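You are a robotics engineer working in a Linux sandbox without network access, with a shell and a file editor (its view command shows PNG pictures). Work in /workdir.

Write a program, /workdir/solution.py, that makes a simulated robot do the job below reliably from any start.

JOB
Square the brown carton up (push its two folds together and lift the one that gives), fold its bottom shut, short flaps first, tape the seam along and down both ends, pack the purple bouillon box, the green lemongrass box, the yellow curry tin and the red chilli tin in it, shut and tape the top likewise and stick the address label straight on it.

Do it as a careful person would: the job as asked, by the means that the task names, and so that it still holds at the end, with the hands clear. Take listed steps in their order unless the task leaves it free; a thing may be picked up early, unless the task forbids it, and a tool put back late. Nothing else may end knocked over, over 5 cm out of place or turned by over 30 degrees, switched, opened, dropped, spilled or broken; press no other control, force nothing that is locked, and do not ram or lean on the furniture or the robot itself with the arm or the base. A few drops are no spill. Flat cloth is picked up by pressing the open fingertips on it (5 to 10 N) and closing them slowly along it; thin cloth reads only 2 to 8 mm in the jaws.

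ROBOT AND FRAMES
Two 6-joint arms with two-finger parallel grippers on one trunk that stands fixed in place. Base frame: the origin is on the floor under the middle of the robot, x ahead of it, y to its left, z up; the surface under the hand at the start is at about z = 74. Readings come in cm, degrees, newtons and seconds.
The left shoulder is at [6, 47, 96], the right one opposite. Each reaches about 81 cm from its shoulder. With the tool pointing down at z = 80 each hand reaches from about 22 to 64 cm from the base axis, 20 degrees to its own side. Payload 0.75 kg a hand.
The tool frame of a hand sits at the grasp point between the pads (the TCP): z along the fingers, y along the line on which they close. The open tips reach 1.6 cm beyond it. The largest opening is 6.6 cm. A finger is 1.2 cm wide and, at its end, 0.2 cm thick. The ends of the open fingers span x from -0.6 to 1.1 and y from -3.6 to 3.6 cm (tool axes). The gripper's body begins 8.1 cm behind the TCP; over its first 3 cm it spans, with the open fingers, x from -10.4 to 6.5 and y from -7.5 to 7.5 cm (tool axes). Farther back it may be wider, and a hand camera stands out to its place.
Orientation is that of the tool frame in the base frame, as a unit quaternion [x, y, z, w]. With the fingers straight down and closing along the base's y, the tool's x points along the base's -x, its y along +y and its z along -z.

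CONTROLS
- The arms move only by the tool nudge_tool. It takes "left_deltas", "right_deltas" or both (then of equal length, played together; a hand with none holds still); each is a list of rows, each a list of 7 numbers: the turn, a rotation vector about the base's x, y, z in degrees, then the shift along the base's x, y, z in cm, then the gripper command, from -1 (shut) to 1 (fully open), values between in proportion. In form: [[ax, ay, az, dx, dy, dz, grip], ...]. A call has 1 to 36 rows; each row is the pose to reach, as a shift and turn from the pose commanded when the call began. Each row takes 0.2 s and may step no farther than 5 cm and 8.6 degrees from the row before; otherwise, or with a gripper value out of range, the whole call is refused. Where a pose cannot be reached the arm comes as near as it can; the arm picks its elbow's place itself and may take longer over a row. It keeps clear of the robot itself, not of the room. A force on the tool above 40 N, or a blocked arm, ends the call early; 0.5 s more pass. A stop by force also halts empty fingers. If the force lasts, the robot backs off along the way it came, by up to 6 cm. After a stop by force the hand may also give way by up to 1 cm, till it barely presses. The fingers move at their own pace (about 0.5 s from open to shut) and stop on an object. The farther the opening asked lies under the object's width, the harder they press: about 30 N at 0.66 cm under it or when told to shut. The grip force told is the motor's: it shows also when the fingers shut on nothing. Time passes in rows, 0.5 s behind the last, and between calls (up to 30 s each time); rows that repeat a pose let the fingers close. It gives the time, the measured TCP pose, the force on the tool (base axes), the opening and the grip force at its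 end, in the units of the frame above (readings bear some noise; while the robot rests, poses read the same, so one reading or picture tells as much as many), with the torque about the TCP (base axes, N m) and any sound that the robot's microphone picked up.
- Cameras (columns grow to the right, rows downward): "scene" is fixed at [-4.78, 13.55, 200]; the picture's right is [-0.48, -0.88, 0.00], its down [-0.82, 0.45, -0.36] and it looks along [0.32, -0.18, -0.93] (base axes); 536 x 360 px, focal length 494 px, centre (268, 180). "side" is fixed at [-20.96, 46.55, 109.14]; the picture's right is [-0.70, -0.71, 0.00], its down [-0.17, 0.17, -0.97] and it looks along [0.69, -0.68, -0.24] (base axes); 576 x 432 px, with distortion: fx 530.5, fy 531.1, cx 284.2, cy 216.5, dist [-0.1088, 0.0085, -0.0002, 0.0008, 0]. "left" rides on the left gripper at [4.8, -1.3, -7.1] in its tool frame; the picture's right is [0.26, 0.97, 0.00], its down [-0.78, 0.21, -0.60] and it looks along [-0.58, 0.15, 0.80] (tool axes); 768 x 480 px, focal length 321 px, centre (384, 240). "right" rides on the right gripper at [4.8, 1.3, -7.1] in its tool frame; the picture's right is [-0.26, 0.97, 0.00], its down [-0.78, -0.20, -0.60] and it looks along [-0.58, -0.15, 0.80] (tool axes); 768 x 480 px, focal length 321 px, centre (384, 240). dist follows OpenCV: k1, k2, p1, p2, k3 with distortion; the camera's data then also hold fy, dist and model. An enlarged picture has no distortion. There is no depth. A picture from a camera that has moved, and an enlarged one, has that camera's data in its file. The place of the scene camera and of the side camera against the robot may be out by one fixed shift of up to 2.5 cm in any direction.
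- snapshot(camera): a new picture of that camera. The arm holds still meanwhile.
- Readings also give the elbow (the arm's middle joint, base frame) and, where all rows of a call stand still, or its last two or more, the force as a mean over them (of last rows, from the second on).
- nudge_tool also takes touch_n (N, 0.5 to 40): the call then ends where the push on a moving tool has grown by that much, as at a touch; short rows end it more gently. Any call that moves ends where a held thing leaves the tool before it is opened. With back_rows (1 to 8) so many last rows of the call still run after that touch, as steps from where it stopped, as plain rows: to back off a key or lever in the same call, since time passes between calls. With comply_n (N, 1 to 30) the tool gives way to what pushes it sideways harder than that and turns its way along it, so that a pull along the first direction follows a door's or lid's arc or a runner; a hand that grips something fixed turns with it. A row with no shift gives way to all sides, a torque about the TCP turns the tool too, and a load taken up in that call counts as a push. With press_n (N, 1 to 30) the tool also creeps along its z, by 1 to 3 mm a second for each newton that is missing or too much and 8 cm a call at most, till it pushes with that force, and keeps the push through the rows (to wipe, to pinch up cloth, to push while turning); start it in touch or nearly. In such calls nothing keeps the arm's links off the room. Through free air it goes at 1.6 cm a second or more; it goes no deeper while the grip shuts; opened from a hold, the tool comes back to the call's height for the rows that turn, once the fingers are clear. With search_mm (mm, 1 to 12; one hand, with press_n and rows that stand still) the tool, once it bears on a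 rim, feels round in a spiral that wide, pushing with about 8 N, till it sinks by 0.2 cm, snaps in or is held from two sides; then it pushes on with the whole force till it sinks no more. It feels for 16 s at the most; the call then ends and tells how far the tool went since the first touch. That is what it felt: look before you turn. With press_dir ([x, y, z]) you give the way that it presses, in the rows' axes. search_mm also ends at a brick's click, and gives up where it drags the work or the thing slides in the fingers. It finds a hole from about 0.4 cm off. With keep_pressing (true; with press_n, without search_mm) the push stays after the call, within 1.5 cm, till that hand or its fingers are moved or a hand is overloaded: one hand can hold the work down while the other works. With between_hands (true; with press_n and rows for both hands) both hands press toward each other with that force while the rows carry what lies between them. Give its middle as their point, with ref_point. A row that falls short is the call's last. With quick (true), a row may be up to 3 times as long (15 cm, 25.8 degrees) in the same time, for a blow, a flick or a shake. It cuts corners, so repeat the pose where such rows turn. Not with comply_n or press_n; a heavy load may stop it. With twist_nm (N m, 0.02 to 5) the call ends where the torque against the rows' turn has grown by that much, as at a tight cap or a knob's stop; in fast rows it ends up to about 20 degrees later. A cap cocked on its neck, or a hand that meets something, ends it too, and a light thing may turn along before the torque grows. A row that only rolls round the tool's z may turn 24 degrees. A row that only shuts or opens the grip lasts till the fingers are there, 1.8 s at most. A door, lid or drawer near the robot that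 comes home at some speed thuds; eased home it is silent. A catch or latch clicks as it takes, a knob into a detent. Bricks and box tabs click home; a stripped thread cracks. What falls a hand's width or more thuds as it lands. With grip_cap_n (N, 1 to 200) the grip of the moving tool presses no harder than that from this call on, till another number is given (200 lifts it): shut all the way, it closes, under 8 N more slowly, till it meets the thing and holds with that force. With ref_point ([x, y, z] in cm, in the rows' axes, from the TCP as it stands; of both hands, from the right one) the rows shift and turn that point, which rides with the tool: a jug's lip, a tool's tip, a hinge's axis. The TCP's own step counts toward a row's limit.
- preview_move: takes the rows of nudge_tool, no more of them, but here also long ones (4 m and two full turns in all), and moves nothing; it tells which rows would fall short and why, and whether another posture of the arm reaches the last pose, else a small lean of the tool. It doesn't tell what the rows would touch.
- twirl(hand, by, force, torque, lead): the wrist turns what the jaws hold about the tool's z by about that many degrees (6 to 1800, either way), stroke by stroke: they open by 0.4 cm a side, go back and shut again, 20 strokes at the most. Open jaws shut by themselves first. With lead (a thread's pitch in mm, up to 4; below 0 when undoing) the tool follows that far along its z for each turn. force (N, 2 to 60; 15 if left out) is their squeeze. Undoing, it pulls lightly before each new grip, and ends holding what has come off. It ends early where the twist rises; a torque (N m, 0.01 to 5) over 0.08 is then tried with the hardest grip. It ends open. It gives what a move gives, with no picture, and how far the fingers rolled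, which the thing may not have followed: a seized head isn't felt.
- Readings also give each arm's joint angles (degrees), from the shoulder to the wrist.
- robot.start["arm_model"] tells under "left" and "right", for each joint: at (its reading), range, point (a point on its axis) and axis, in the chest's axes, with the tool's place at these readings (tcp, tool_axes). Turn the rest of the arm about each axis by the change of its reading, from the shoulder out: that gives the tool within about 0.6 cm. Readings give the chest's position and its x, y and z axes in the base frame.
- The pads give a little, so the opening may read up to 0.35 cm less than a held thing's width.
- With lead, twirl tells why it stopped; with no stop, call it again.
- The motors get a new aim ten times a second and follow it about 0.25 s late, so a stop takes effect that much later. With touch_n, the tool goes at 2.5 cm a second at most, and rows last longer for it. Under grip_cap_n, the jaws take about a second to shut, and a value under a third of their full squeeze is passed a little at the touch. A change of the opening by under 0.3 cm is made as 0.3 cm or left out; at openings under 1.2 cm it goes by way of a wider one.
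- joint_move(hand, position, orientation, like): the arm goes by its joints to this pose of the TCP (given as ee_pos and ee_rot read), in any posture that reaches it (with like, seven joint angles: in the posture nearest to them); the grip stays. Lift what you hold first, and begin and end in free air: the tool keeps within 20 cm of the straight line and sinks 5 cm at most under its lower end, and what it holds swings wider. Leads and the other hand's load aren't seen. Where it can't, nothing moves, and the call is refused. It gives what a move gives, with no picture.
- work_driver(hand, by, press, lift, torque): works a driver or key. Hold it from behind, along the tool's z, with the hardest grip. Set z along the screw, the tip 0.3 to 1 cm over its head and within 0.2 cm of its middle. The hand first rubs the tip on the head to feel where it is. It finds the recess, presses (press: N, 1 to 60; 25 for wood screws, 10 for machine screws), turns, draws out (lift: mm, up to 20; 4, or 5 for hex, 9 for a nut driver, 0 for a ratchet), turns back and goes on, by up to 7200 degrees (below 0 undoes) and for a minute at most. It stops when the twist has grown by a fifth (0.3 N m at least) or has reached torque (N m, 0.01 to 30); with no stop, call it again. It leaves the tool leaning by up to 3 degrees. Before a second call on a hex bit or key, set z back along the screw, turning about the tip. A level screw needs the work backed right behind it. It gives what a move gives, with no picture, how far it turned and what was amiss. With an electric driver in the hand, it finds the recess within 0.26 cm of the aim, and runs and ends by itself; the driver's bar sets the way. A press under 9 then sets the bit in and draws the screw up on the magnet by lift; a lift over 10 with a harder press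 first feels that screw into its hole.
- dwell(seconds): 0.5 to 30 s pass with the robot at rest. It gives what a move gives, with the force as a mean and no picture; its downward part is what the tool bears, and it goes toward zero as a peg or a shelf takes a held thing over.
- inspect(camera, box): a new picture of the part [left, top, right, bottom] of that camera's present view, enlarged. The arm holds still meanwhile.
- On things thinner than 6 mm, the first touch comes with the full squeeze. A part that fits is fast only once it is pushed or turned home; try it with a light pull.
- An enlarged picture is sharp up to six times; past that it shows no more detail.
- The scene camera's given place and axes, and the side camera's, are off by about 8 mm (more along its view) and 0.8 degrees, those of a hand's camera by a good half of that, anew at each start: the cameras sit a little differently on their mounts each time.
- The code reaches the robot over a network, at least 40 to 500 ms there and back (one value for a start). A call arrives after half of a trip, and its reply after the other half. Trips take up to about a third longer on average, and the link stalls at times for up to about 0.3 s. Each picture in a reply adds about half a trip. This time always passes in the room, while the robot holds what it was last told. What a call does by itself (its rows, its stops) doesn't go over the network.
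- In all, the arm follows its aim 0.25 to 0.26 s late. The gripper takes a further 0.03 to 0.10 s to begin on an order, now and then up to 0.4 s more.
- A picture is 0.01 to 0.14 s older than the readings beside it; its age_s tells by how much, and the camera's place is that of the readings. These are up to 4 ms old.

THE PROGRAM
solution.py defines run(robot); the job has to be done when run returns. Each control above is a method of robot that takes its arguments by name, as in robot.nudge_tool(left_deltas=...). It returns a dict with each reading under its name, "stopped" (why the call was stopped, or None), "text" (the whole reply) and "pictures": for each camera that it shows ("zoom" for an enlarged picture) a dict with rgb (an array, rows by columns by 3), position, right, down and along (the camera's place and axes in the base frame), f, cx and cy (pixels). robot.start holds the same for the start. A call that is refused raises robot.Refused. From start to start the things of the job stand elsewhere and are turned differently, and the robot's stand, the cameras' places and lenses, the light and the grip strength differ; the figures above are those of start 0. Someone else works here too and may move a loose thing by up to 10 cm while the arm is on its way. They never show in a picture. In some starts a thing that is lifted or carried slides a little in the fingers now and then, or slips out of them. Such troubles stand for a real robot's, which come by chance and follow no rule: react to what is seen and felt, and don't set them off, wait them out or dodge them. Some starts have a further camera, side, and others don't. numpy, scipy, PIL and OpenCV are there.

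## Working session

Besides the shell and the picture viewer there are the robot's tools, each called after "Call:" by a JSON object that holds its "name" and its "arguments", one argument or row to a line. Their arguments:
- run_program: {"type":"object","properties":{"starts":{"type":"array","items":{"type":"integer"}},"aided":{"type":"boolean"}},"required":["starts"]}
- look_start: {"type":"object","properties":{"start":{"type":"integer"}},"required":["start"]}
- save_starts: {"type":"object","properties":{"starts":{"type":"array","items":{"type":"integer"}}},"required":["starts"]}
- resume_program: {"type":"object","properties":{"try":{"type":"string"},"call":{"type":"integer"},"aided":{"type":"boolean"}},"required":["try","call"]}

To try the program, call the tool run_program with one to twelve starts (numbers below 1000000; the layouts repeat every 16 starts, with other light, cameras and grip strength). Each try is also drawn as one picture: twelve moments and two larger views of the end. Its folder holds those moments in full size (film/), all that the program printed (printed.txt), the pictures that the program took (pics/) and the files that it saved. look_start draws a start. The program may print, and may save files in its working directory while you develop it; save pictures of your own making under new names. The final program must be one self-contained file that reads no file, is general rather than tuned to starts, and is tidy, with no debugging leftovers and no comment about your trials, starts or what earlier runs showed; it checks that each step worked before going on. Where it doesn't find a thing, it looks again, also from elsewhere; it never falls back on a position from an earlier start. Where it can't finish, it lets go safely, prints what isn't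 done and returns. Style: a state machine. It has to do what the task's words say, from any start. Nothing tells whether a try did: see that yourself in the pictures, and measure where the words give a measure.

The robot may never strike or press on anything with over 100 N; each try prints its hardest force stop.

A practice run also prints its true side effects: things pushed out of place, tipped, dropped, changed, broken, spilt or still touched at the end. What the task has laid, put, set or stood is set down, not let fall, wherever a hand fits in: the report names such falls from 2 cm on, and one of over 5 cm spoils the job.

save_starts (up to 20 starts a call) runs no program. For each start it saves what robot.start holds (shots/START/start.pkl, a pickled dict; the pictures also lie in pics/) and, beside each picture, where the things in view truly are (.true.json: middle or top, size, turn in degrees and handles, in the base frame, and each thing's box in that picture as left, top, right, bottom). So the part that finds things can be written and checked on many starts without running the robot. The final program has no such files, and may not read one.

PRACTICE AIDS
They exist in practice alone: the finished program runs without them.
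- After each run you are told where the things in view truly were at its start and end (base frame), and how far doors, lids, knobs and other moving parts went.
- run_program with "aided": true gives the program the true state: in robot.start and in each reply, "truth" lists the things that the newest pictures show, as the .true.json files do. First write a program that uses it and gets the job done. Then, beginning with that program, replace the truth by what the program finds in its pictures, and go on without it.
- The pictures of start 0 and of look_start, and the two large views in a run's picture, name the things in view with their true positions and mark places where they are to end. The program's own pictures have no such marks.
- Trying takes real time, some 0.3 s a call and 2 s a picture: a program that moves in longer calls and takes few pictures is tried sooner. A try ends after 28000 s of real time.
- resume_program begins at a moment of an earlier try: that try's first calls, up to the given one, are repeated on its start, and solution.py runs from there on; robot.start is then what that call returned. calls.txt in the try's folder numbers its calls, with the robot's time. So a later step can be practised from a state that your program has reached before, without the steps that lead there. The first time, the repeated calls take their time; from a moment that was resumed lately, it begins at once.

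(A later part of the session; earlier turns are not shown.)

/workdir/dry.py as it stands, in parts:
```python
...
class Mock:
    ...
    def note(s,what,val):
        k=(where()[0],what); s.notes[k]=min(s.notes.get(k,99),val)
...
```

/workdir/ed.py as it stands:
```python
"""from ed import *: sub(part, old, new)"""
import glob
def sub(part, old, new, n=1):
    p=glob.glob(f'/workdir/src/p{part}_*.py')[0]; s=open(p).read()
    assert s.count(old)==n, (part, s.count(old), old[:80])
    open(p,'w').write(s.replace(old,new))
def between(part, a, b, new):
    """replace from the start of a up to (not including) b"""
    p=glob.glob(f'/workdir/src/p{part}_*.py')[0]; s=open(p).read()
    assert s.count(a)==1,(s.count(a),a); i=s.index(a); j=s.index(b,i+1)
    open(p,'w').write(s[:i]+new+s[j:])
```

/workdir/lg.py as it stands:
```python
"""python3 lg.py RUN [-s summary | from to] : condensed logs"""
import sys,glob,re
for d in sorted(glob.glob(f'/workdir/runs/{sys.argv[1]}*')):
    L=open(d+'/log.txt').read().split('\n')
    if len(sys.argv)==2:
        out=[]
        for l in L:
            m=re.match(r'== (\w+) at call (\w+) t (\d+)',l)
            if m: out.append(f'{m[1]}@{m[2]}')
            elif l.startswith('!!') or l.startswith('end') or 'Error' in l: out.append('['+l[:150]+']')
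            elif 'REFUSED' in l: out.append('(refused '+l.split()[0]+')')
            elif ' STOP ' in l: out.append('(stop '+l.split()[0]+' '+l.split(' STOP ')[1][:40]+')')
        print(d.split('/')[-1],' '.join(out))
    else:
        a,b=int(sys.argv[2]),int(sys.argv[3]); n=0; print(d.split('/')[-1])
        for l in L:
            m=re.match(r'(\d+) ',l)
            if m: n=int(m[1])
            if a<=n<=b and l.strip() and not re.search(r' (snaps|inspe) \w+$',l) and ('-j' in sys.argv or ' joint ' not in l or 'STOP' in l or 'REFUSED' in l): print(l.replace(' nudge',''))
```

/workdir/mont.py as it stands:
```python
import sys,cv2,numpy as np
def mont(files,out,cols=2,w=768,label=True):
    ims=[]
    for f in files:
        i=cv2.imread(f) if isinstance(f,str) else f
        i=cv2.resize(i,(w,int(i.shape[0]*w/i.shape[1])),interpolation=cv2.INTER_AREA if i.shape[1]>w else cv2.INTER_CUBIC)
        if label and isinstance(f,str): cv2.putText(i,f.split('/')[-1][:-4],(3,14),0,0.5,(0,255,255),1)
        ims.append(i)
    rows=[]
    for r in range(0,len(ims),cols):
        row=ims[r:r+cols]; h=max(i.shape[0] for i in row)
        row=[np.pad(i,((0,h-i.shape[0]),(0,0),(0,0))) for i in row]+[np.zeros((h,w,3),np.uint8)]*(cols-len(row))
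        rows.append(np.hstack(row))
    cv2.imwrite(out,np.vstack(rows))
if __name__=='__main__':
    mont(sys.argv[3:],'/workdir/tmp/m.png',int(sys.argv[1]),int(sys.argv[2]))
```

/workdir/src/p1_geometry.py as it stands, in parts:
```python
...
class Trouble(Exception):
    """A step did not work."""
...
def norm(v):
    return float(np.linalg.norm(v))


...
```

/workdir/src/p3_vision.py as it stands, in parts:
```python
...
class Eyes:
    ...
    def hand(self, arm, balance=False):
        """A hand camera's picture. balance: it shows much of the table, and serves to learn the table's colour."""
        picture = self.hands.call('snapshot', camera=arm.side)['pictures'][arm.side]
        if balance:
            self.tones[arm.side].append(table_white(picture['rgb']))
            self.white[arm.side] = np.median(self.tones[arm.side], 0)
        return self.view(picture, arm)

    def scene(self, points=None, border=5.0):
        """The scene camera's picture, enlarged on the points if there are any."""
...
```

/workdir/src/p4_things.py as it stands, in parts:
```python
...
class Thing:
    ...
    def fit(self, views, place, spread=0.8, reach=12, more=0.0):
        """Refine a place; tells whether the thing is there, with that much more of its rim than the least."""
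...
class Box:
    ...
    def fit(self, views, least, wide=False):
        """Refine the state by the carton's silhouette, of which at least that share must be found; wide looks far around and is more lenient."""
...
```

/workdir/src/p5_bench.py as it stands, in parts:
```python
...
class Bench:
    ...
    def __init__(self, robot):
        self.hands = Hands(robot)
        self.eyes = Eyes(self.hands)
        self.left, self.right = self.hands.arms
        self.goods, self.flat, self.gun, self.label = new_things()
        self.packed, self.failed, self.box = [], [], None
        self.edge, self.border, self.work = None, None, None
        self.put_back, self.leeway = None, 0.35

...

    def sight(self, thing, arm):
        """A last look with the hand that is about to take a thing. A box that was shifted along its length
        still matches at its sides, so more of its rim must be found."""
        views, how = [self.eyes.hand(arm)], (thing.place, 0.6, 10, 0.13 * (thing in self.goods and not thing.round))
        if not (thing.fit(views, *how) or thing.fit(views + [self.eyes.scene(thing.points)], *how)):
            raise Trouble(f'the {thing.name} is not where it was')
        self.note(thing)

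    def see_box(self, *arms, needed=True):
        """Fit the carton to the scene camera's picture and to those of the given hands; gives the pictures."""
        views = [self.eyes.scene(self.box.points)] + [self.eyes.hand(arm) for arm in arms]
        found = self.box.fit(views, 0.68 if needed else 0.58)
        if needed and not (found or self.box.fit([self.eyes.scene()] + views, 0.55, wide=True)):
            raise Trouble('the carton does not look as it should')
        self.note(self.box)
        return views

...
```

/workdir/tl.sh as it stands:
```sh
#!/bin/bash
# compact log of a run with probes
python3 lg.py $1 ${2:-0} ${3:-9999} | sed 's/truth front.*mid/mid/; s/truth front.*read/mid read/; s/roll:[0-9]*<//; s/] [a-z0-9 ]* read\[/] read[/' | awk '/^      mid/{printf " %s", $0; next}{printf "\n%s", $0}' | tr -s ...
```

```bash
cd /workdir; python3 - <<'EOF'
from ed import *
between(5, '    def sight(self, thing, arm):', '    def see_box(', '''    def sight(self, thing, arm):
        """A last look with the hand that is about to take a thing. A box that was shifted along its length still matches
        at its sides, so more of its rim must be found; less will do where a thing was doubted and then found again."""
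        doubts = sum(norm(spot - thing.place[:2]) < 1 for spot in self.doubted)
        more = 0.13 * ((thing in self.goods and not thing.round) - min(doubts, 2))
        views, how = [self.eyes.hand(arm)], (thing.place, 0.6, 10, more)
        if not (thing.fit(views, *how) or thing.fit(views + [self.eyes.scene(thing.points)], *how)):
            self.doubted.append(thing.place[:2])
            raise Trouble(f'the {thing.name} is not where it was')
        self.note(thing)

''')
sub(5, "self.packed, self.failed, self.box = [], [], None", "self.packed, self.failed, self.doubted, self.box = [], [], [], None")
EOF
grep '^!!\|^==' runs/141_start124/log.txt | tail -40; ls runs/141_start124 | grep trouble
```

```text
== short_flaps at call 171 t 224 cpu 10
== long_flaps at call 223 t 299 cpu 14
== fetch_gun at call 246 t 330 cpu 15
== hang_gun at call 257 t 351 cpu 15
== tape at call 267 t 361 cpu 16
== return_gun at call 299 t 412 cpu 17
== find_gun at call 306 t 438 cpu 17
== check_tape at call 307 t 441 cpu 17
== turn_over at call 320 t 455 cpu 18
== open_top at call 333 t 480 cpu 18
== pack at call 368 t 529 cpu 20
!! pack: stopped in row 4 (right hand): the held thing left the tool; the commanded pose is now the measured one
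!! while letting go: lost the purple bouillon box
== pack at call 397 t 558 cpu 22
== pack at call 434 t 606 cpu 29
== pack at call 456 t 632 cpu 31
== pack at call 487 t 670 cpu 32
== pack at call 513 t 700 cpu 34
== pack at call 544 t 742 cpu 39
== pack at call 566 t 768 cpu 40
== short_flaps at call 595 t 802 cpu 41
== long_flaps at call 634 t 860 cpu 42
== fetch_gun at call 670 t 908 cpu 44
== hang_gun at call 681 t 929 cpu 45
== tape at call 691 t 939 cpu 45
== return_gun at call 723 t 990 cpu 46
!! return_gun: stopped in row 30 (right hand): the held thing left the tool; the commanded pose is now the measured one
== find_gun at call 732 t 1006 cpu 46
!! find_gun: the tape gun is not where it was
== find_gun at call 747 t 1019 cpu 48
!! find_gun: the tape gun is not where it was
== find_gun at call 763 t 1033 cpu 50
!! find_gun: no way to get at the fallen gun
== find_gun at call 772 t 1037 cpu 51
!! find_gun: no way to get at the fallen gun
== find_gun at call 781 t 1041 cpu 52
== check_tape at call 781 t 1041 cpu 53
== stick_label at call 797 t 1058 cpu 54
== check_label at call 827 t 1107 cpu 55
!! Not done: put the gun back.
f390_trouble_scene.jpg
f391_trouble_left.jpg
f392_trouble_right.jpg
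f727_trouble_scene.jpg
f728_trouble_left.jpg
f729_trouble_right.jpg
f741_trouble_scene.jpg
f742_trouble_left.jpg
f743_trouble_right.jpg
f757_trouble_scene.jpg
f758_trouble_left.jpg
f759_trouble_right.jpg
f768_trouble_scene.jpg
f769_trouble_left.jpg
f770_trouble_right.jpg
f777_trouble_scene.jpg
f778_trouble_left.jpg
f779_trouble_right.jpg
```

```bash
cd /workdir; cat src/p3_vision.py
```

```text
# -------------------------------------------------------------------- vision

# Colours in the plane of log(R/G) and log(G/B): direction, spread and full strength.
HUES = dict(card=(58, 20, 0.38), tape=(62, 12, 0.8), yellow=(80, 11, 0.9), green=(125, 25, 0.45),
            red=(8, 20, 0.8), purple=(-64, 28, 0.35))


def table_white(rgb):
    """The colour of the grey table top: the commonest bright tone that is nearly neutral."""
    p = cv2.blur(rgb, (3, 3))[::3, ::3].reshape(-1, 3) + 1.0
    p = p[p.mean(1) >= np.median(p.mean(1))]
    chroma, middle, white = np.log(p[:, :2] / p[:, 1:]), np.zeros(2), np.median(p, 0)
    for radius in (0.35, 0.2, 0.1, 0.06):
        near = np.linalg.norm(chroma - middle, axis=1) < radius
        if near.sum() > 20:
            middle, white = np.median(chroma[near], 0), np.median(p[near], 0)
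    return white


def sample(image, uv):
    flat = uv.astype(np.float32).reshape(len(uv), -1, 2)
    return cv2.remap(image, flat[..., 0], flat[..., 1], cv2.INTER_LINEAR).reshape(uv.shape[:-1])


class View:
    """A picture and its camera; colours are taken relative to the table."""

    def __init__(self, picture, white):
        self.rgb, self.f, self.centre = picture['rgb'], picture['f'], V(picture['cx'], picture['cy']) - 0.5
        self.camera = pose(np.column_stack([picture[k] for k in ('right', 'down', 'along')]), picture['position'])
        self.size = V(*self.rgb.shape[1::-1])
        p = (cv2.GaussianBlur(self.rgb.astype(np.float32), (0, 0), 0.7) / white + 0.03).astype(np.float32)
        a, b = np.log(p[..., 0] / p[..., 1]), np.log(p[..., 1] / p[..., 2])
        self.light, self.hue, self.chroma = p.mean(2), np.degrees(np.arctan2(b, a)), np.hypot(a, b)
        self.dark = self.shade(0.45)

    def shade(self, level):
        return ((self.light < level) & (self.chroma < 0.15) | (self.light < 0.09)).astype(np.float32)

    def hidden(self, colour):
        """Where the dark robot may hide a colour; small things have deep shadows that must not count."""
        return self.dark * 0 if colour == 'paper' else self.dark if colour == 'card' else self.shade(0.22)

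    def tint(self, colour):
        """How strongly each pixel shows a colour, from 0 to 1."""
        if colour == 'paper':
            return np.clip((self.light - 0.45) / 0.7, 0, 1) * (self.chroma < 0.2)
        hue, spread, full = HUES[colour]
        strength = np.clip(self.chroma / full * 2 - 1.2, 0, 0.8) / 0.8 if colour == 'tape' else np.clip(self.chroma / full, 0, 1)
        tint = strength * np.clip(2 - np.abs(wrap(self.hue - hue)) / spread, 0, 1)
        return cv2.morphologyEx(tint, cv2.MORPH_CLOSE, np.ones((5, 5), np.uint8)) if colour in ('purple', 'green') else tint

    def local(self, points):
        return at(inv(self.camera), points)

    def flat(self, points):
        return self.centre + self.f * points[..., :2] / np.maximum(points[..., 2:], 1e-3)

    def pixel(self, points):
        return self.flat(self.local(points))

    def shows(self, points):
        """Which points lie in the picture with no dark part of the robot on them."""
        uv = self.pixel(points)
        return ((uv > 2) & (uv < self.size - 3)).all(-1) & (sample(self.dark, uv) < 0.3)

    def outlines(self, solids):
        """Per convex solid (camera frame): its outline's pixels, and its corners as blends of the solid's."""
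        out = {}
        for k, P in enumerate(solids):
            front, eye = P[:, 2] > 0.5, np.eye(len(P))
            W = [eye[i] for i in np.flatnonzero(front)]
            W += [eye[i] + (eye[j] - eye[i]) * (P[i, 2] - 0.5) / (P[i, 2] - P[j, 2])
                  for i in np.flatnonzero(front) for j in np.flatnonzero(~front)]
            if len(W) > 2:
                uv = self.flat(np.array(W) @ P)
                order = cv2.convexHull(uv.astype(np.float32), returnPoints=False)[:, 0]
                out[k] = uv[order], np.array(W)[order]
        return out

    def rim(self, solids):
        """Points on the solids' common silhouette: solid, blend of its corners, pixel, outward normal, pixels per mm."""
        cover, rows = np.zeros(self.light.shape, np.uint8), []
        for k, (uv, W) in self.outlines(solids).items():
            cv2.fillConvexPoly(cover, np.round(uv * 8).astype(np.int32), 1, cv2.LINE_8, 3)
            depth = W @ solids[k][:, 2]
            for i in range(len(uv)):
                a, d = uv[i - 1], uv[i] - uv[i - 1] + 1e-9
                ends = np.sort([(4 - a) / d, (self.size - 5 - a) / d], axis=0)
                lo, hi = max(0, *ends[0]), min(1, *ends[1])
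                n = int(norm(d) * (hi - lo) / max(3, 0.4 * self.f / max(depth[i - 1], depth[i], 12)) + 0.5)
                if n > 0:
                    t = (lo + (hi - lo) * (np.arange(n) + 0.5) / n)[:, None]
                    near = (1 - t) / depth[i - 1] + t / depth[i]
                    s = t / depth[i] / near
                    rows.append((np.full(n, k), W[i - 1] * (1 - s) + W[i] * s, a + t * d,
                                 np.tile(unit([d[1], -d[0]]), (n, 1)), 0.1 * self.f * near[:, 0]))
        if not rows:
            return None
        which, W, uv, normal, scale = map(np.concatenate, zip(*rows))
        across = np.maximum(scale, 1)[:, None, None] * normal[:, None] * V(2, 4.5, -2.5)[:, None]
        inside = sample(cover.astype(np.float32), uv[:, None] + across)
        keep = (inside[:, :2].max(1) < 0.3) & (inside[:, 2] > 0.5) & (scale < 8)
        return [x[keep] for x in (which, W, uv, normal, scale)] if keep.any() else None


def find_edges(tint, dark, uv, step, reach):
    """After how many steps outward the colour ends, whether it does so against a free background,
    and whether the starting point is hidden."""
    w, rows = max(3, reach // 5), np.arange(len(uv))
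    line = uv[:, None] + step[:, None] * np.arange(-reach - w - 1, reach + w + 2)[:, None]
    dark = sample(dark, line)
    colour, shade = (np.cumsum(np.pad(x, ((0, 0), (1, 0))), axis=1) for x in (sample(tint, line), dark))
    drop = (2 * colour[:, w:-w] - colour[:, :-2 * w] - colour[:, 2 * w:]) / w
    blocked = shade[:, 2 * w:] - shade[:, w:-w] > 0.4 * w
    offset = np.arange(drop.shape[1]) - reach - 1.5
    i = np.argmax((drop * ~blocked * np.exp(-0.5 * (offset / reach) ** 2))[:, 1:-1], axis=1) + 1
    a, b, c = drop[rows, i - 1], drop[rows, i], drop[rows, i + 1]
    good = (b > 0.33) & (b >= a) & (b >= c) & ~blocked[rows, i] & (dark[rows, i + 2 * w] < 0.5)
    return offset[i] + 0.5 * (a - c) / np.minimum(a - 2 * b + c, -1e-3), good, dark[:, reach + w - 2:reach + w + 6].max(1) > 0.5


class Fit:
    """Fits the silhouette of model(x), a list of convex solids, to a colour in some views.

    spread holds the prior deviations, or the covariance, of x; reach is how far the rim is sought, in mm.
    share is the part of the visible rim that was found, count the number of its points."""

    def __init__(self, views, colour, model, start, spread, reach, tolerance=2.5):
        start, spread = np.array(start, float), np.asarray(spread, float)
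        self.x, self.cov = start.copy(), spread if spread.ndim == 2 else np.diag(spread ** 2)
        self.share, self.count, prior = 0.0, 0, np.linalg.inv(self.cov)
        images = [(view, view.tint(colour), view.hidden(colour)) for view in views]
        reaches = [reach] + [int(max(5, reach * 0.62 ** k)) for k in range(int(np.log(max(reach, 5) / 5) / 0.478) + 3)]
        for reach in reaches:
            variants = [np.array(model(self.x + d)) for d in np.vstack([0 * start, 0.01 * np.eye(len(start))])]
            parts = [p for p in (self.measure(*image, variants, reach) for image in images) if p]
            if not parts:
                self.share, self.count = 0.0, 0
                return
            J, found, good, hidden = map(np.concatenate, zip(*parts))
            step = np.zeros(len(start))
            for scale in (1.0, 0.6, 0.4, 0.3):
                weight = good / (1 + ((found - J @ step) / (scale * reach)) ** 2) ** 2 / max(2.0, reach / 3) ** 2
                self.cov = np.linalg.inv(J.T * weight @ J + prior)
                step = self.cov @ (J.T * weight @ found + prior @ (start - self.x))
            self.x += step
            hit = good & (np.abs(found - J @ step) < tolerance)
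            self.count, self.share = int(hit.sum()), hit.sum() / max(1, (hit | ~hidden).sum())

    @staticmethod
    def measure(view, tint, dark, variants, reach):
        """Per rim point: its motion with each parameter and its distance to the edge (mm), and find_edges' flags."""
        rim = view.rim(view.local(variants[0]))
        if rim is None:
            return None
        which, W, uv, normal, scale = rim
        stride = np.maximum(scale, 0.9)
        found, good, hidden = find_edges(tint, dark, uv, normal * stride[:, None], reach)
        across = np.array([np.sum(view.pixel(np.einsum('nk,nkj->nj', W, S[which])) * normal, 1) for S in variants])
        return ((across[1:] - across[0]) / 0.01 / scale).T, found * stride / scale, good, hidden


def search(view, colour, solids, level, region, yaws, around=None):
    """Slide the solids' footprint over a level; gives its best contrast, x, y and yaw in the region (x0, x1, y0, y1)."""
    k = 3.0
    r = int(k * (max(np.linalg.norm(S[:, :2], axis=1).max() for S in list(solids) + (around or [])) + 2))
    xs, ys = (np.arange(lo * k - r, hi * k + r) / k for lo, hi in (region[:2], region[2:]))
    image = sample(view.tint(colour), view.pixel(np.stack(np.meshgrid(xs, ys, [level]), -1)[:, :, 0]))

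    def footprint(shapes, yaw):
        mask = np.zeros((2 * r + 1, 2 * r + 1), np.uint8)
        for S in shapes:
            cv2.fillConvexPoly(mask, cv2.convexHull(np.round((S @ turn(Z, yaw).T)[:, :2] * k + r).astype(np.int32)), 1)
        return mask

    best = []
    for yaw in yaws:
        inside = footprint(solids, yaw)
        ring = (footprint(around, yaw) if around else cv2.dilate(inside, cv2.getStructuringElement(cv2.MORPH_ELLIPSE, (11, 11)))) & (1 - inside)
        score = cv2.matchTemplate(image, (inside / inside.sum() - ring / ring.sum()).astype(np.float32), cv2.TM_CCORR)
        row, column = np.unravel_index(score.argmax(), score.shape)
        best.append((float(score.max()), xs[column + r], ys[row + r], yaw))
    return max(best)


def likeliest(views, colour, model, options):
    """The option whose silhouette covers the most of a colour and the least of anything else."""
    images = [((view.tint(colour) - 0.45) * (1 - view.hidden(colour)))[::2, ::2] for view in views]

    def score(x):
        solids, total = model(x), 0.0
        for view, evidence in zip(views, images):
            cover = np.zeros(evidence.shape, np.uint8)
            for uv, _ in view.outlines(view.local(solids)).values():
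                cv2.fillConvexPoly(cover, np.round(uv * 4).astype(np.int32), 1, cv2.LINE_8, 3)
            total += float(np.sum(evidence * cover))
        return total
    return max(options, key=score)


def coverage(view, points, aside):
    """The share of the points that are browner or glossier than the card on both sides; 0 if too few are visible."""
    seen = points[view.shows(points) & view.shows(points + aside) & view.shows(points - aside)]
    if len(seen) < 0.7 * len(points):
        return 0.0
    more = lambda image: np.minimum(*[sample(image, view.pixel(seen)) - sample(image, view.pixel(seen + d)) for d in (aside, -aside)])
    return float(np.mean(more(view.chroma).clip(0) + more(np.log(view.light)).clip(0) > 0.09))


class Eyes:
    """The cameras. errors holds what calibration finds: the scene camera's shift and turn, then for each arm
    its joint offsets and its camera's shift and turn on the mount, then the flat carton's x, y and yaw."""

    def __init__(self, hands):
        self.hands, pictures = hands, hands.robot.start['pictures']
        self.white = {name: table_white(pictures[name]['rgb']) for name in ('scene', 'left', 'right')}
        self.tones = {'left': [], 'right': []}
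        self.forget()
        self.overview = self.view(pictures['scene'])

    def forget(self):
        self.errors = np.zeros(33)
        self.doubt = np.diag(np.r_[[1.8] * 3, [0.6] * 3, ([2.0] * 6 + [0.3, 0.3, 0.5] + [0.4] * 3) * 2, 5, 5, 5] ** 2)

    def true_camera(self, view, errors):
        if view.arm is None:
            return nudged(errors, view.given[:3, 3]) @ view.given
        own = errors[6:18] if view.arm.side == 'left' else errors[18:30]
        return view.arm.correction(view.reading, own[:6]) @ view.given @ nudged(own[6:], np.zeros(3))

    def view(self, picture, arm=None):
        view = View(picture, self.white[arm.side if arm else 'scene'])
        view.given, view.arm, view.reading = view.camera, arm, arm and arm.reading
        view.camera = self.true_camera(view, self.errors)
        return view

    def hand(self, arm, balance=False):
        """A hand camera's picture. balance: it shows much of the table, and serves to learn the table's colour."""
        picture = self.hands.call('snapshot', camera=arm.side)['pictures'][arm.side]
        if balance:
            self.tones[arm.side].append(table_white(picture['rgb']))
            self.white[arm.side] = np.median(self.tones[arm.side], 0)
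        return self.view(picture, arm)

    def scene(self, points=None, border=5.0):
        """The scene camera's picture, enlarged on the points if there are any."""
        if points is None:
            return self.view(self.hands.call('snapshot', camera='scene')['pictures']['scene'])
        whole, points = self.overview, np.reshape(points, (-1, 3))
        uv, pad = whole.pixel(points), border * whole.f / whole.local(points)[:, 2].min()
        half = whole.size * np.clip(((np.ptp(uv, axis=0) / 2 + pad) / whole.size).max(), 1 / 12, 0.5)
        middle = np.clip((uv.min(0) + uv.max(0)) / 2, half, whole.size - half)
        box = [int(round(c)) for c in np.r_[middle - half, middle + half]]
        return self.view(self.hands.call('inspect', camera='scene', box=box)['pictures']['zoom'])

    def calibrate(self, view, solids):
        """Refine the errors from one more picture of the flat carton; tells whether it fitted."""
        def model(x):
            camera = nudged(x[33:], view.camera[:3, 3]) @ self.true_camera(view, x)
            return at(view.camera @ inv(camera) @ on_table(*x[30:33]), solids)
        view.camera = self.true_camera(view, self.errors)
        doubt = np.diag(np.r_[np.zeros(33), [0.08] * 3, [0.15] * 3] ** 2)
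        doubt[:33, :33] = self.doubt
        unsure = view.arm is None or np.trace(self.doubt[6:12, 6:12] if view.arm.side == 'left' else self.doubt[18:24, 18:24]) > 12
        fit = Fit([view], 'card', model, np.r_[self.errors, np.zeros(6)], doubt, 70 if unsure else 25)
        if fit.share < 0.7 or fit.count < 60:
            return False
        self.errors, self.doubt = fit.x[:33], fit.cov[:33, :33]
        self.overview.camera = self.true_camera(self.overview, self.errors)
        for arm, offset in zip(self.hands.arms, (self.errors[6:12], self.errors[18:24])):
            arm.offset = offset
            arm.goal = arm.pose
        return True
```

```bash
cd /workdir; ls runs/141_start124 | awk -F'[f_]' '$2>=727 && $2<=782' | tr '\n' ' '; ./tl.sh 141_start124 727 782 200 | head -90
```

```text
box_736.pkl box_751.pkl box_767.pkl box_776.pkl f727_trouble_scene.jpg f728_trouble_left.jpg f729_trouble_right.jpg f734_141_0.jpg f735_142_0.jpg f736_143_0.jpg f739_144_0.jpg f740_145_0.jpg f740_145_1.jpg f741_trouble_scene.jpg f742_trouble_left.jpg f743_trouble_right.jpg f749_146_0.jpg f750_147_0.jpg f751_148_0.jpg f755_149_0.jpg f756_150_0.jpg f756_150_1.jpg f757_trouble_scene.jpg f758_trouble_left.jpg f759_trouble_right.jpg f765_151_0.jpg f766_152_0.jpg f767_153_0.jpg f768_trouble_scene.jpg f769_trouble_left.jpg f770_trouble_right.jpg f774_154_0.jpg f775_155_0.jpg f776_156_0.jpg f777_trouble_scene.jpg f778_trouble_left.jpg f779_trouble_right.jpg job_742.5_pack.pkl job_768.3_pack.pkl 
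141_start124
 truth front[45.6 -8.1 79.2] yaw -42.0 tilt 90 b90 r93
!! return_gun: stopped in row 30 (right hand): the held thing left the tool; the commanded pose is now the measured one
730 1003s clear:1327<let_go:1335 R2 tip[43.6 -45.4 115.8] lag[0.2 0 -0.5] a1 F[9 0 6] w2.51
731 1004s clear:1327<let_go:1335 L2 tip[33.6 69.4 105.7] lag[0.1 0.2 -0.2] a0 F[1 2 -3] w6.55
== find_gun at call 732 t 1006 cpu 46
 fit 734_141 red share 0.30 n 34 x[58.3 -51.7 -158.6] sd 0.13 | tin [38.8, -16.9, 79.9] 64.0 t0
 fit 735_142 red share 0.53 n 41 x[73.3 -43.8 45.5] sd 0.18 | tin [38.8, -16.9, 79.9] 64.0 t0
 fit 736_143 card share 0.85 n 237 x[40.9 -14.3 -42.8 92.6 90. 90. 90. 90. 89.9 90. 89.9 90. ] sd 0.04
 truth front[45.6 -8.1 79.2] yaw -42.0 tilt 90 
737 1010s rescue_gun:1978<find_gun:1937 R1 tip[32.7 -69.6 104.9] lag[0.1 -0.1 -0.1] a0 F[4 -2 2] w5.00
 fit 739_144 red share 0.03 n 3 x[73.2 -43.8 45.1] sd 0.68 | tin [38.8, -16.9, 79.9] 64.0 t0 | gun [59.5, -51.5, 78.9] -165.0 t90
 fit 740_145 red share 0.26 n 43 x[73.2 -43.9 45.5] sd 0.16 | tin [38.8, -16.9, 79.9] 64.0 t0 | gun [59.5, -51.5, 78.9] -165.0 t90
 find_gun:1937 rescue_gun:1980 sight:1110
 truth front[45.6 -8.1 79.2] yaw -42.0 tilt 90 r93
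!! find_gun: the tape gun is not where it was
744 1014s clear:1327<let_go:1335 R2 tip[64 -52.7 81.1] lag[0 -0 0] a0 F[1 -0 0] w6.59
745 1016s clear:1330<let_go:1335 R8 tip[63 -53.5 90.8] lag[0.1 -0.1 0.1] a0 F[1 0 -4] w6.59
746 1017s clear:1327<let_go:1335 L2 tip[33.5 69.2 106.1] lag[0.1 0.1 -0.2] a0 F[1 1 -4] w6.55
== find_gun at call 747 t 1019 cpu 48
 fit 749_146 red share 0.28 n 32 x[58.1 -51.6 -157.6] sd 0.14 | tin [38.8, -16.9, 79.9] 64.0 t0
 fit 750_147 red share 0.55 n 42 x[74. -42.8 46.4] sd 0.20 | tin [38.8, -16.9, 79.9] 64.0 t0
 fit 751_148 card share 0.86 n 243 x[40.8 -14.3 -42.9 92. 90. 90. 90. 90. 89.9 90. 89.9 90. ] sd 0.03
 truth front[45.6 -8.1 79.2] yaw -42.0 tilt 90 
752 1022s rescue_gun:1978<find_gun:1937 R1 tip[32.7 -69.6 104.9] lag[0.1 -0.1 -0.1] a0 F[3 -4 0] w5.00
 fit 755_149 red share 0.04 n 4 x[74. -42.8 44.9] sd 0.69 | tin [38.8, -16.9, 79.9] 64.0 t0 | gun [59.2, -51.4, 78.9] -164.0 t90
 fit 756_150 red share 0.23 n 39 x[73.9 -42.8 46.9] sd 0.25 | tin [38.8, -16.9, 79.9] 64.0 t0 | gun [59.2, -51.4, 78.9] -164.0 t90
 find_gun:1937 rescue_gun:1980 sight:1110
 truth front[45.6 -8.1 79.2] yaw -42.0 tilt 90 r93
!! find_gun: the tape gun is not where it was
760 1028s clear:1327<let_go:1335 R2 tip[64.9 -51.9 81.2] lag[-0.1 0 -0.1] a0 F[2 0 0] w6.59
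761 1030s clear:1330<let_go:1335 R8 tip[64 -52.7 90.7] lag[0 -0.1 0.2] a1 F[2 0 -4] w6.59
762 1031s clear:1327<let_go:1335 L2 tip[33.4 69.1 106.6] lag[0.1 0.2 -0.2] a0 F[2 2 -4] w6.55
== find_gun at call 763 t 1033 cpu 50
 fit 765_151 red share 0.30 n 35 x[57.8 -51.5 -156.4] sd 0.12 | tin [38.8, -16.9, 79.9] 64.0 t0
 fit 766_152 red share 0.85 n 58 x[58.7 -51.5 -164.4] sd 0.12 | tin [38.8, -16.9, 79.9] 64.0 t0
 fit 767_153 card share 0.84 n 228 x[40.9 -14.3 -42.8 92.4 90. 90. 90. 90. 89.9 90. 89.9 90. ] sd 0.04
 truth front[45.6 -8.1 79.2] yaw -42.0 tilt 90 
 find_gun:1937 rescue_gun:1977
 truth front[45.6 -8.1 79.2] yaw -42.0 tilt 90 
!! find_gun: no way to get at the fallen gun
771 1036s clear:1327<let_go:1335 R2 tip[32.6 -69.6 104.9] lag[0.2 -0 -0.1] a0 F[3 -3 -1] w6.59
772 1037s clear:1327<let_go:1335 L2 tip[33.4 68.8 107.1] lag[0 0.2 -0.3] a0 F[2 1 -1] w6.55
== find_gun at call 772 t 1037 cpu 51
 fit 774_154 red share 0.32 n 36 x[57.9 -51.5 -156.7] sd 0.12 | tin [38.8, -16.9, 79.9] 64.0 t0
 fit 775_155 red share 0.83 n 58 x[58.7 -51.5 -164.6] sd 0.12 | tin [38.8, -16.9, 79.9] 64.0 t0
 fit 776_156 card share 0.83 n 222 x[40.8 -14.3 -42.9 92.1 90. 90. 90. 90. 89.9 90. 89.9 90. ] sd 0.04
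 truth front[45.6 -8.1 79.2] yaw -42.0 tilt 90 
 find_gun:1937 rescue_gun:1977
 truth front[45.6 -8.1 79.2] yaw -42.0 tilt 90 
!! find_gun: no way to get at the fallen gun
780 1040s clear:1327<let_go:1335 R2 tip[32.5 -69.5 105 ] lag[0.1 -0.1 -0.1] a0 F[3 -3 -0] w6.59
781 1041s clear:1327<let_go:1335 L2 tip[33.3 68.7 107.5] lag[0.1 0.2 -0.2] a0 F[0 1 -2] w6.55
== find_gun at call 781 t 1041 cpu 52
```

```bash
cd /workdir; R=runs/141_start124; python3 mont.py 3 640 $R/f727_trouble_scene.jpg $R/f735_142_0.jpg $R/f743_trouble_right.jpg $R/f768_trouble_scene.jpg $R/f766_152_0.jpg $R/f734_141_0.jpg; grep -n "gun" $R/log.txt | head -3 | cut -c1-300; cat src/p2_arms.py
```

```text
339:== fetch_gun at call 246 t 330 cpu 15
340:249 330s views:1077<fetch_gun:1761 snaps scene
341:250 330s confirm:1091<fetch_gun:1761 inspe scene


# ---------------------------------------------------------------------- arms

LIMITS = np.array([[-175, 175], [-104, 70], [24, 178], [-175, 175], [-105, 126], [-175, 175]], float)
UPPER_ARM, FOREARM, HAND = np.hypot(6, 30), 30.0, 20.0
ELBOW_KINK = np.degrees(np.arctan2(6, 30))
TOOL_AXES = np.column_stack([-Z, Y, X])
PARKED, SIDE = V(-40, -25, 120, 0, 50, 0), 56
FURNITURE = [block(np.eye(4), (-50, 150), (-150, 150), (0, TABLE)),
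             block(np.eye(4), (-30, 19), (-150, 150), (0, 85)),
             block(np.eye(4), (19, 150), (-150, -SIDE), (0, 83)),
             block(np.eye(4), (19, 150), (36, 150), (0, 83))]


def hand_points(sign, width):
    """Points on the fingers, their rail, the wrist, the camera and its counterpart (tool frame)."""
    fingers = [(sx * (0.55 + 0.33 * d if d < 7 else 2.0), sy * (width / 2 + y), TIP - d)
               for d in (0, 1.5, 3, 4.5, 6.4, 8.5) for sx in (1, -1) for sy in (1, -1)
               for y in (0.07 * max(0, d - 1.5), min(2.6, 0.2 + 0.37 * d))]
    return np.vstack([fingers, grid((-3, 2.7), (-7.5, 7.5), (-11, -8.1), (3, 8, 2)), grid((-3.5, 2), (-2.5, 2.5), (-22, -11), (2, 2, 5)),
                      grid((4.3, 6.5), (-1.3 * sign - 1.2, -1.3 * sign + 1.2), (-9.5, -7)),
                      grid((-11.5, -5), (-2.3, 2.3), (-14, -9), (4, 3, 2))])


class Arm:
    """One arm. All of its poses and joint angles are true ones: the readings plus the calibrated offsets."""

    def __init__(self, hands, side):
        self.hands, self.side, self.sign = hands, side, 1 if side == 'left' else -1
        self.shoulder = V(6, 47 * self.sign, 96)
        self.base = [block(pose(p=self.shoulder), (-11, 11), (-11, 11), (-30, 14), 11)]
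        self.offset = np.zeros(6)
        self.shapes = [hand_points(self.sign, w) for w in range(8)]
        self.held = np.zeros((0, 3))
        self.jaws = OPEN
        # Per big joint: the way it last ran, its sag and dead band, and the doubt about those two.
        self.way = np.zeros(3)
        self.slack = np.array([[0, 0.12], [-0.5, 0.65], [-0.2, 0.38]])
        self.doubt = np.array([np.diag(d) for d in ((0.05, 0.005), (0.2, 0.05), (0.2, 0.03))])

    def read(self, reply):
        self.reading = np.delete(V(*reply[self.side + '_joint angles']), 2)
        self.read_pose = pose(Rotation.from_quat(reply[self.side + '_ee_rot']).as_matrix(), reply[self.side + '_ee_pos'])
        self.force = V(*reply[self.side + '_wrist_force'])
        self.moment = V(*reply[self.side + '_moment']) * 100
        self.width = reply[self.side + '_grip_width']

    def resume(self):
        """Take the present pose as the commanded one, as the robot does after a stop."""
        self.command, self.goal, self.way = self.read_pose, self.pose, np.zeros(3)

    @property
    def q(self):
        return self.reading + self.offset

    @property
    def pose(self):
        return self.correction(self.reading, self.offset) @ self.read_pose

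    @property
    def tip(self):
        return at(self.pose, (0, 0, TIP))

    @property
    def lag(self):
        return self.goal[:3, 3] - self.pose[:3, 3]

    def correction(self, reading, offset):
        return self.forward(reading + offset) @ inv(self.forward(reading))

    def chain(self, q):
        """Tool pose, elbow and wrist."""
        R = turn(Z, -self.sign * q[0]) @ turn(Y, q[1])
        elbow = self.shoulder + R @ V(6, 0, 30)
        R = R @ turn(Y, q[2] - 90)
        wrist = elbow + R[:, 0] * FOREARM
        R = R @ turn(X, -self.sign * q[3]) @ turn(Y, q[4]) @ turn(X, -self.sign * q[5])
        return pose(R @ TOOL_AXES, wrist + R[:, 0] * HAND), elbow, wrist

    def forward(self, q):
        return self.chain(q)[0]

    def postures(self, T):
        """Both wrist postures for a pose; out of reach the elbow lies beyond its limit."""
        w = T[:3, 3] - HAND * T[:3, 2] - self.shoulder
        d = np.clip(norm(w), 5, UPPER_ARM + FOREARM - 0.02)
        corner = lambda a, b, c: np.degrees(np.arccos((a * a + b * b - c * c) / (2 * a * b)))
        q1 = bearing((w[2], np.hypot(w[0], w[1]))) - corner(UPPER_ARM, d, FOREARM) - ELBOW_KINK
        q2 = 180 - corner(UPPER_ARM, FOREARM, d) + ELBOW_KINK
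        R = (turn(Z, bearing(w)) @ turn(Y, q1 + q2 - 90)).T @ T[:3, :3] @ TOOL_AXES.T
        bend = np.degrees(np.arccos(np.clip(R[0, 0], -1, 1)))
        return [V(-self.sign * bearing(w), q1, q2, -self.sign * bearing((-f * R[2, 0], f * R[1, 0])), f * bend,
                  -self.sign * bearing((f * R[0, 2], f * R[0, 1]))) for f in (1, -1)]

    def margin(self, q):
        """Degrees to the nearest joint limit or to the straight wrist."""
        q = q - self.offset
        return min((q - LIMITS[:, 0]).min(), (LIMITS[:, 1] - q).min(), abs(q[4]) - 6)

    def track(self, poses, q):
        """The joint angles that carry on from q through the poses."""
        out = []
        for T in poses:
            q = q + min((wrap(p - q) for p in self.postures(T)), key=lambda d: np.abs(d).sum())
            out.append(q)
        return out

    def plan(self, path):
        """The margin and the first joint angles of the best posture for a path."""
        poses = dense(path)
        ways = [(min(map(self.margin, self.track(poses, q))), q) for q in self.postures(path[0])]
        return max(ways, key=lambda w: min(w[0], 10) - np.abs(w[1] - self.q).sum() / 200)

    def choose(self, options, path_of):
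        """Of several options the one whose path is followed best."""
        def worth(option):
            path = path_of(option)
            margin, q = self.plan(path)
            room = distance(FURNITURE[1:], np.vstack([at(T, self.shapes[-1]) for T in path])).min()
            return min(margin, 12) + 4 * min(room - 1, 0) - np.abs(q - self.q).sum() / 100
        return max(options, key=worth)

    def look_pose(self, eye, target, up):
        """The tool pose that sets the camera at eye, looking at target."""
        R = aim(target - eye, up) @ aim(V(-0.58, 0.15 * self.sign, 0.8), X).T
        return pose(R, eye - R @ V(4.8, -1.3 * self.sign, -7.1))

    def body(self, q, width=None):
        """Points on the arm and on what it holds, and their radii."""
        T, elbow, wrist = self.chain(q)
        t = np.linspace(0, 1, 8)[:, None]
        links = np.vstack([wrist + t * (elbow - wrist), wrist + t[:3] * (T[:3, 3] - wrist), elbow + t[:5] * (self.shoulder - elbow)])
        hand = np.vstack([self.shapes[int(np.clip(round(self.width if width is None else width), 0, 7))], self.held])
        return np.vstack([at(T, hand), links]), np.r_[np.zeros(len(hand)), np.full(len(links), 3.5)]

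    def lead(self, path):
        """Commands that carry the joints through their dead band onto the wanted poses."""
        track, out = self.track([self.goal] + path, self.q), []
        for before, q in zip(track, track[1:]):
            self.way = np.clip(self.way + (q - before)[:3] / 0.08, -1, 1)
            T = self.forward(q - self.offset + np.r_[self.slack[:, 0] + self.slack[:, 1] * self.way, 0, 0, 0])
            last = out[-1] if out else self.command
            out.append(blend(last, T, 1 / max(1, *gap(last, T) / (4.9, 8.4))))
        return out

    def learn(self, before):
        """Update sag and dead band from where a free move came to rest."""
        now = self.postures(self.read_pose)[0]
        miss = self.postures(self.command)[0] - now
        for j in range(3):
            h = V(1, self.way[j])
            error = miss[j] - h @ self.slack[j]
            if abs(h[1]) == 1 and (self.reading[j] - before[j]) * h[1] > 0.3 and abs(error) < 1.2:
                P = self.doubt[j] + np.diag([0.02, 0.0005])
                gain = P @ h / (h @ P @ h + 0.04)
                self.slack[j] += gain * error
                self.doubt[j] = P - np.outer(gain, h @ P)

    def play(self, path, jaws, **how):
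        self.hands.play({self: path}, {self: jaws}, **how)

    def move(self, path, jaws=None, **how):
        self.hands.move({self: path}, {} if jaws is None else {self: jaws}, **how)

    def shift(self, d, **how):
        self.move(shifted(self.goal, d), **how)

    def grip(self, jaws, hold=1, **how):
        self.move(self.goal, jaws, hold=hold, loaded=True, **how)

    def settle(self, T, times=2):
        """Correct the goal until the hand truly stands at T."""
        for _ in range(times):
            error = T[:3, 3] - self.pose[:3, 3]
            if norm(error) > 0.12:
                self.shift(0.8 * error, loaded=True)

    def feel(self, d, most, step=0.35):
        """Step along d until the hand stays behind; gives its pose at the touch."""
        behind = np.clip(self.lag @ d, -0.2, 0.2)
        for _ in range(int(most / step) + 1):
            last = self.pose[:3, 3]
            self.shift(d * step, loaded=True)
            if (self.pose[:3, 3] - last) @ d < step / 2 and (self.lag @ d - behind > 0.45 or -self.force @ d > 11):
                return self.pose
        raise Trouble('felt nothing where a surface should be')

    def swing(self, q, splits=2):
        """Go to a posture by the joints, in shorter legs if the robot refuses; tells whether it got there."""
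        T, like = self.forward(q - self.offset), np.insert(q - self.offset, 2, 0)
        try:
            reply = self.hands.call('joint_move', hand=self.side, position=T[:3, 3].tolist(), like=like.tolist(),
                                    orientation=Rotation.from_matrix(T[:3, :3]).as_quat().tolist())
        except self.hands.robot.Refused:
            return splits > 0 and all(self.swing(x, splits - 1) for x in ((self.q + q) / 2, q))
        self.resume()
        self.doubt[:, 0, 0] += (0.02, 0.4, 0.2)
        if reply['stopped']:
            raise Trouble(reply['stopped'])
        self.command = T
        return True

    def travel(self, q):
        if not any(all(self.swing(x) for x in self.hands.route(self, q, detour=k > 0)) for k in range(5)):
            raise Trouble(f'the {self.side} arm found no way')

    def goto(self, path):
        """Go to the first pose of a path, clear of everything, in a posture that can follow the rest."""
        margin, q = self.plan(path)
        if margin < 0:
            raise Trouble(f'out of the {self.side} arm\'s reach')
        self.travel(q)


class Hands:
    """Both arms, and the obstacles that they keep clear of."""

    def __init__(self, robot):
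        self.robot, self.obstacles, self.rng = robot, {}, np.random.default_rng(1)
        self.arms = self.left, self.right = Arm(self, 'left'), Arm(self, 'right')
        for arm in self.arms:
            arm.read(robot.start)
            arm.resume()

    def call(self, name, **args):
        reply = getattr(self.robot, name)(**args)
        for arm in self.arms:
            if arm.side + '_ee_pos' in reply:
                arm.read(reply)
        return reply

    def play(self, paths, jaws=None, loaded=False, carrying=False, **options):
        """One row per pose. loaded: the hands bear on something. carrying: losing a held thing is trouble."""
        n = max(map(len, paths.values()))
        padded = lambda rows: (list(rows) + [rows[-1]] * n)[:n]
        paths = {arm: padded(path) for arm, path in paths.items()}
        jaws = {arm: padded(np.atleast_1d((jaws or {}).get(arm, arm.jaws))) for arm in paths}
        first, restarts, heard = 0, 0, ''
        while first < n:
            last, rows, before = min(n, first + 36), {}, {arm: arm.reading for arm in paths}
            for arm, path in paths.items():
                C, led = arm.command, arm.lead(path[first:last])
                rows[arm.side + '_deltas'] = [
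                    np.r_[rotvec(T[:3, :3] @ C[:3, :3].T), T[:3, 3] - C[:3, 3], np.clip(2 * w / OPEN - 1, -1, 1)].tolist()
                    for T, w in zip(led, jaws[arm][first:last])]
                arm.command, arm.goal, arm.jaws = led[-1], path[last - 1], jaws[arm][last - 1]
            reply = self.call('nudge_tool', **rows, **options)
            stopped, heard = reply['stopped'], heard + str(reply.get('heard'))
            for arm in paths:
                if stopped or 'short' in reply['text']:
                    arm.resume()
                elif not loaded:
                    arm.learn(before[arm])
            if stopped:
                if carrying or 'held thing' not in stopped:
                    raise Trouble(stopped)
                restarts += 1
                if restarts > 2:
                    break
                last = min(range(first, last), key=lambda i: sum(gap(paths[arm][i], arm.pose) @ (1, 0.25) for arm in paths))
            first = last
        self.heard = heard

    def move(self, goals, jaws=None, cm=3.0, deg=6.5, hold=1, **how):
        """Straight through each hand's waypoints, all hands in step."""
        goals = {arm: [arm.goal] + (g if isinstance(g, list) else [g]) for arm, g in goals.items()}
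        for arm in jaws or {}:
            goals.setdefault(arm, [arm.goal, arm.goal])
        paths = {arm: [] for arm in goals}
        for i in range(max(map(len, goals.values())) - 1):
            legs = {arm: (g[min(i, len(g) - 1)], g[min(i + 1, len(g) - 1)]) for arm, g in goals.items()}
            n = max(steps_between(A, B, cm, deg) for A, B in legs.values())
            for arm, (A, B) in legs.items():
                paths[arm] += [blend(A, B, (k + 1) / n) for k in range(n)]
        self.play({arm: path + path[-1:] * hold for arm, path in paths.items()}, jaws, **how)

    def blocks(self, skip=()):
        return [b for name, blocks in self.obstacles.items() if name not in skip for b in blocks]

    def room(self, arm, q, blocks=None, width=None):
        """Clearance of a posture from the furniture, the arm's own base and the blocks (by default all things)."""
        points, radii = arm.body(q, width)
        things = FURNITURE + (self.blocks() if blocks is None else blocks)
        return min((distance(things, points) - radii).min(), distance(arm.base, points[radii == 0]).min())

    def allows(self, arm, path, blocks=None, width=None, room=0.35):
        """Whether an arm can follow a path and has room at its waypoints."""
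        if max(norm(T[:3, 3] - HAND * T[:3, 2] - arm.shoulder) for T in path) > UPPER_ARM + FOREARM - 1:
            return False
        margin, q = arm.plan(path)
        return margin > 4 and all(self.room(arm, x, blocks, width) > room for x in arm.track(path, q))

    def route(self, arm, b, detour, want=3.0):
        """Joint waypoints to the posture b that keep clear of everything, the other arm included."""
        other = self.left if arm is self.right else self.right
        peer, peer_radii = (x[::2] for x in other.body(other.q))
        a, rng = arm.q, self.rng

        def room(q):
            points, radii = arm.body(q)
            apart = np.linalg.norm(points[::2, None] - peer, axis=2) - radii[::2, None] - peer_radii
            return min(self.room(arm, q), apart.min() - 2)

        def clear(p, q, room_p, room_q):
            A, B = arm.forward(p)[:3, 3], arm.forward(q)[:3, 3]
            n = int(np.abs((q - p) * (1, 1, 1, 0.4, 0.5, 0.3)).max() / 3) + 2
            for t in sorted(np.arange(1, n) / n, key=lambda t: abs(t - 0.5)):
                x = p + (q - p) * t
                P = arm.forward(x)[:3, 3]
                if P[2] < min(A[2], B[2]) - 4 or norm(P - A - (B - A) * t) > 16:
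                    return False
                if room(x) < min(want, room_p - 0.3 + 8 * t, room_q - 0.3 + 8 * (1 - t)):
                    return False
            return True

        ends = room(a), room(b)
        if not detour and clear(a, b, *ends):
            return [b]
        trees = [[a]], [[b]]
        for tree, q, end in zip(trees, (a, b), ends):
            T = arm.forward(q)
            for z in (8, 16) if end < want + 2 else ():
                x = arm.track([shifted(T, (Z + unit(arm.shoulder - T[:3, 3]) / 4) * z)], q)[0]
                if arm.margin(x) > 4 and x[2] > 45 and room(x) > want and clear(q, x, end, 9):
                    tree.append([q, x])
        for k in range(1200):
            x = a + (b - a) * rng.uniform() + rng.normal(0, (14, 12, 14, 20, 20, 20)) * (0.5 + k % 400 / 150) - (8, 12, 0, 0, 0, 0)
            if arm.margin(x) < 4 or x[2] < 55 or x[0] > 85 or room(x) < want + 0.5:
                continue
            links = []
            for tree, end in zip(trees, ends):
                near = sorted(tree[1:], key=lambda way: np.abs(way[-1] - x).sum())[:3]
                links.append(next((way for way in tree[:1] + near if clear(way[-1], x, end if len(way) == 1 else 9, 9)), None))
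            if all(links):
                return links[0][1:] + [x] + links[1][::-1]
            for tree, way in zip(trees, links):
                if way:
                    tree.append(way + [x])
        raise Trouble(f'no free way for the {arm.side} arm')
```

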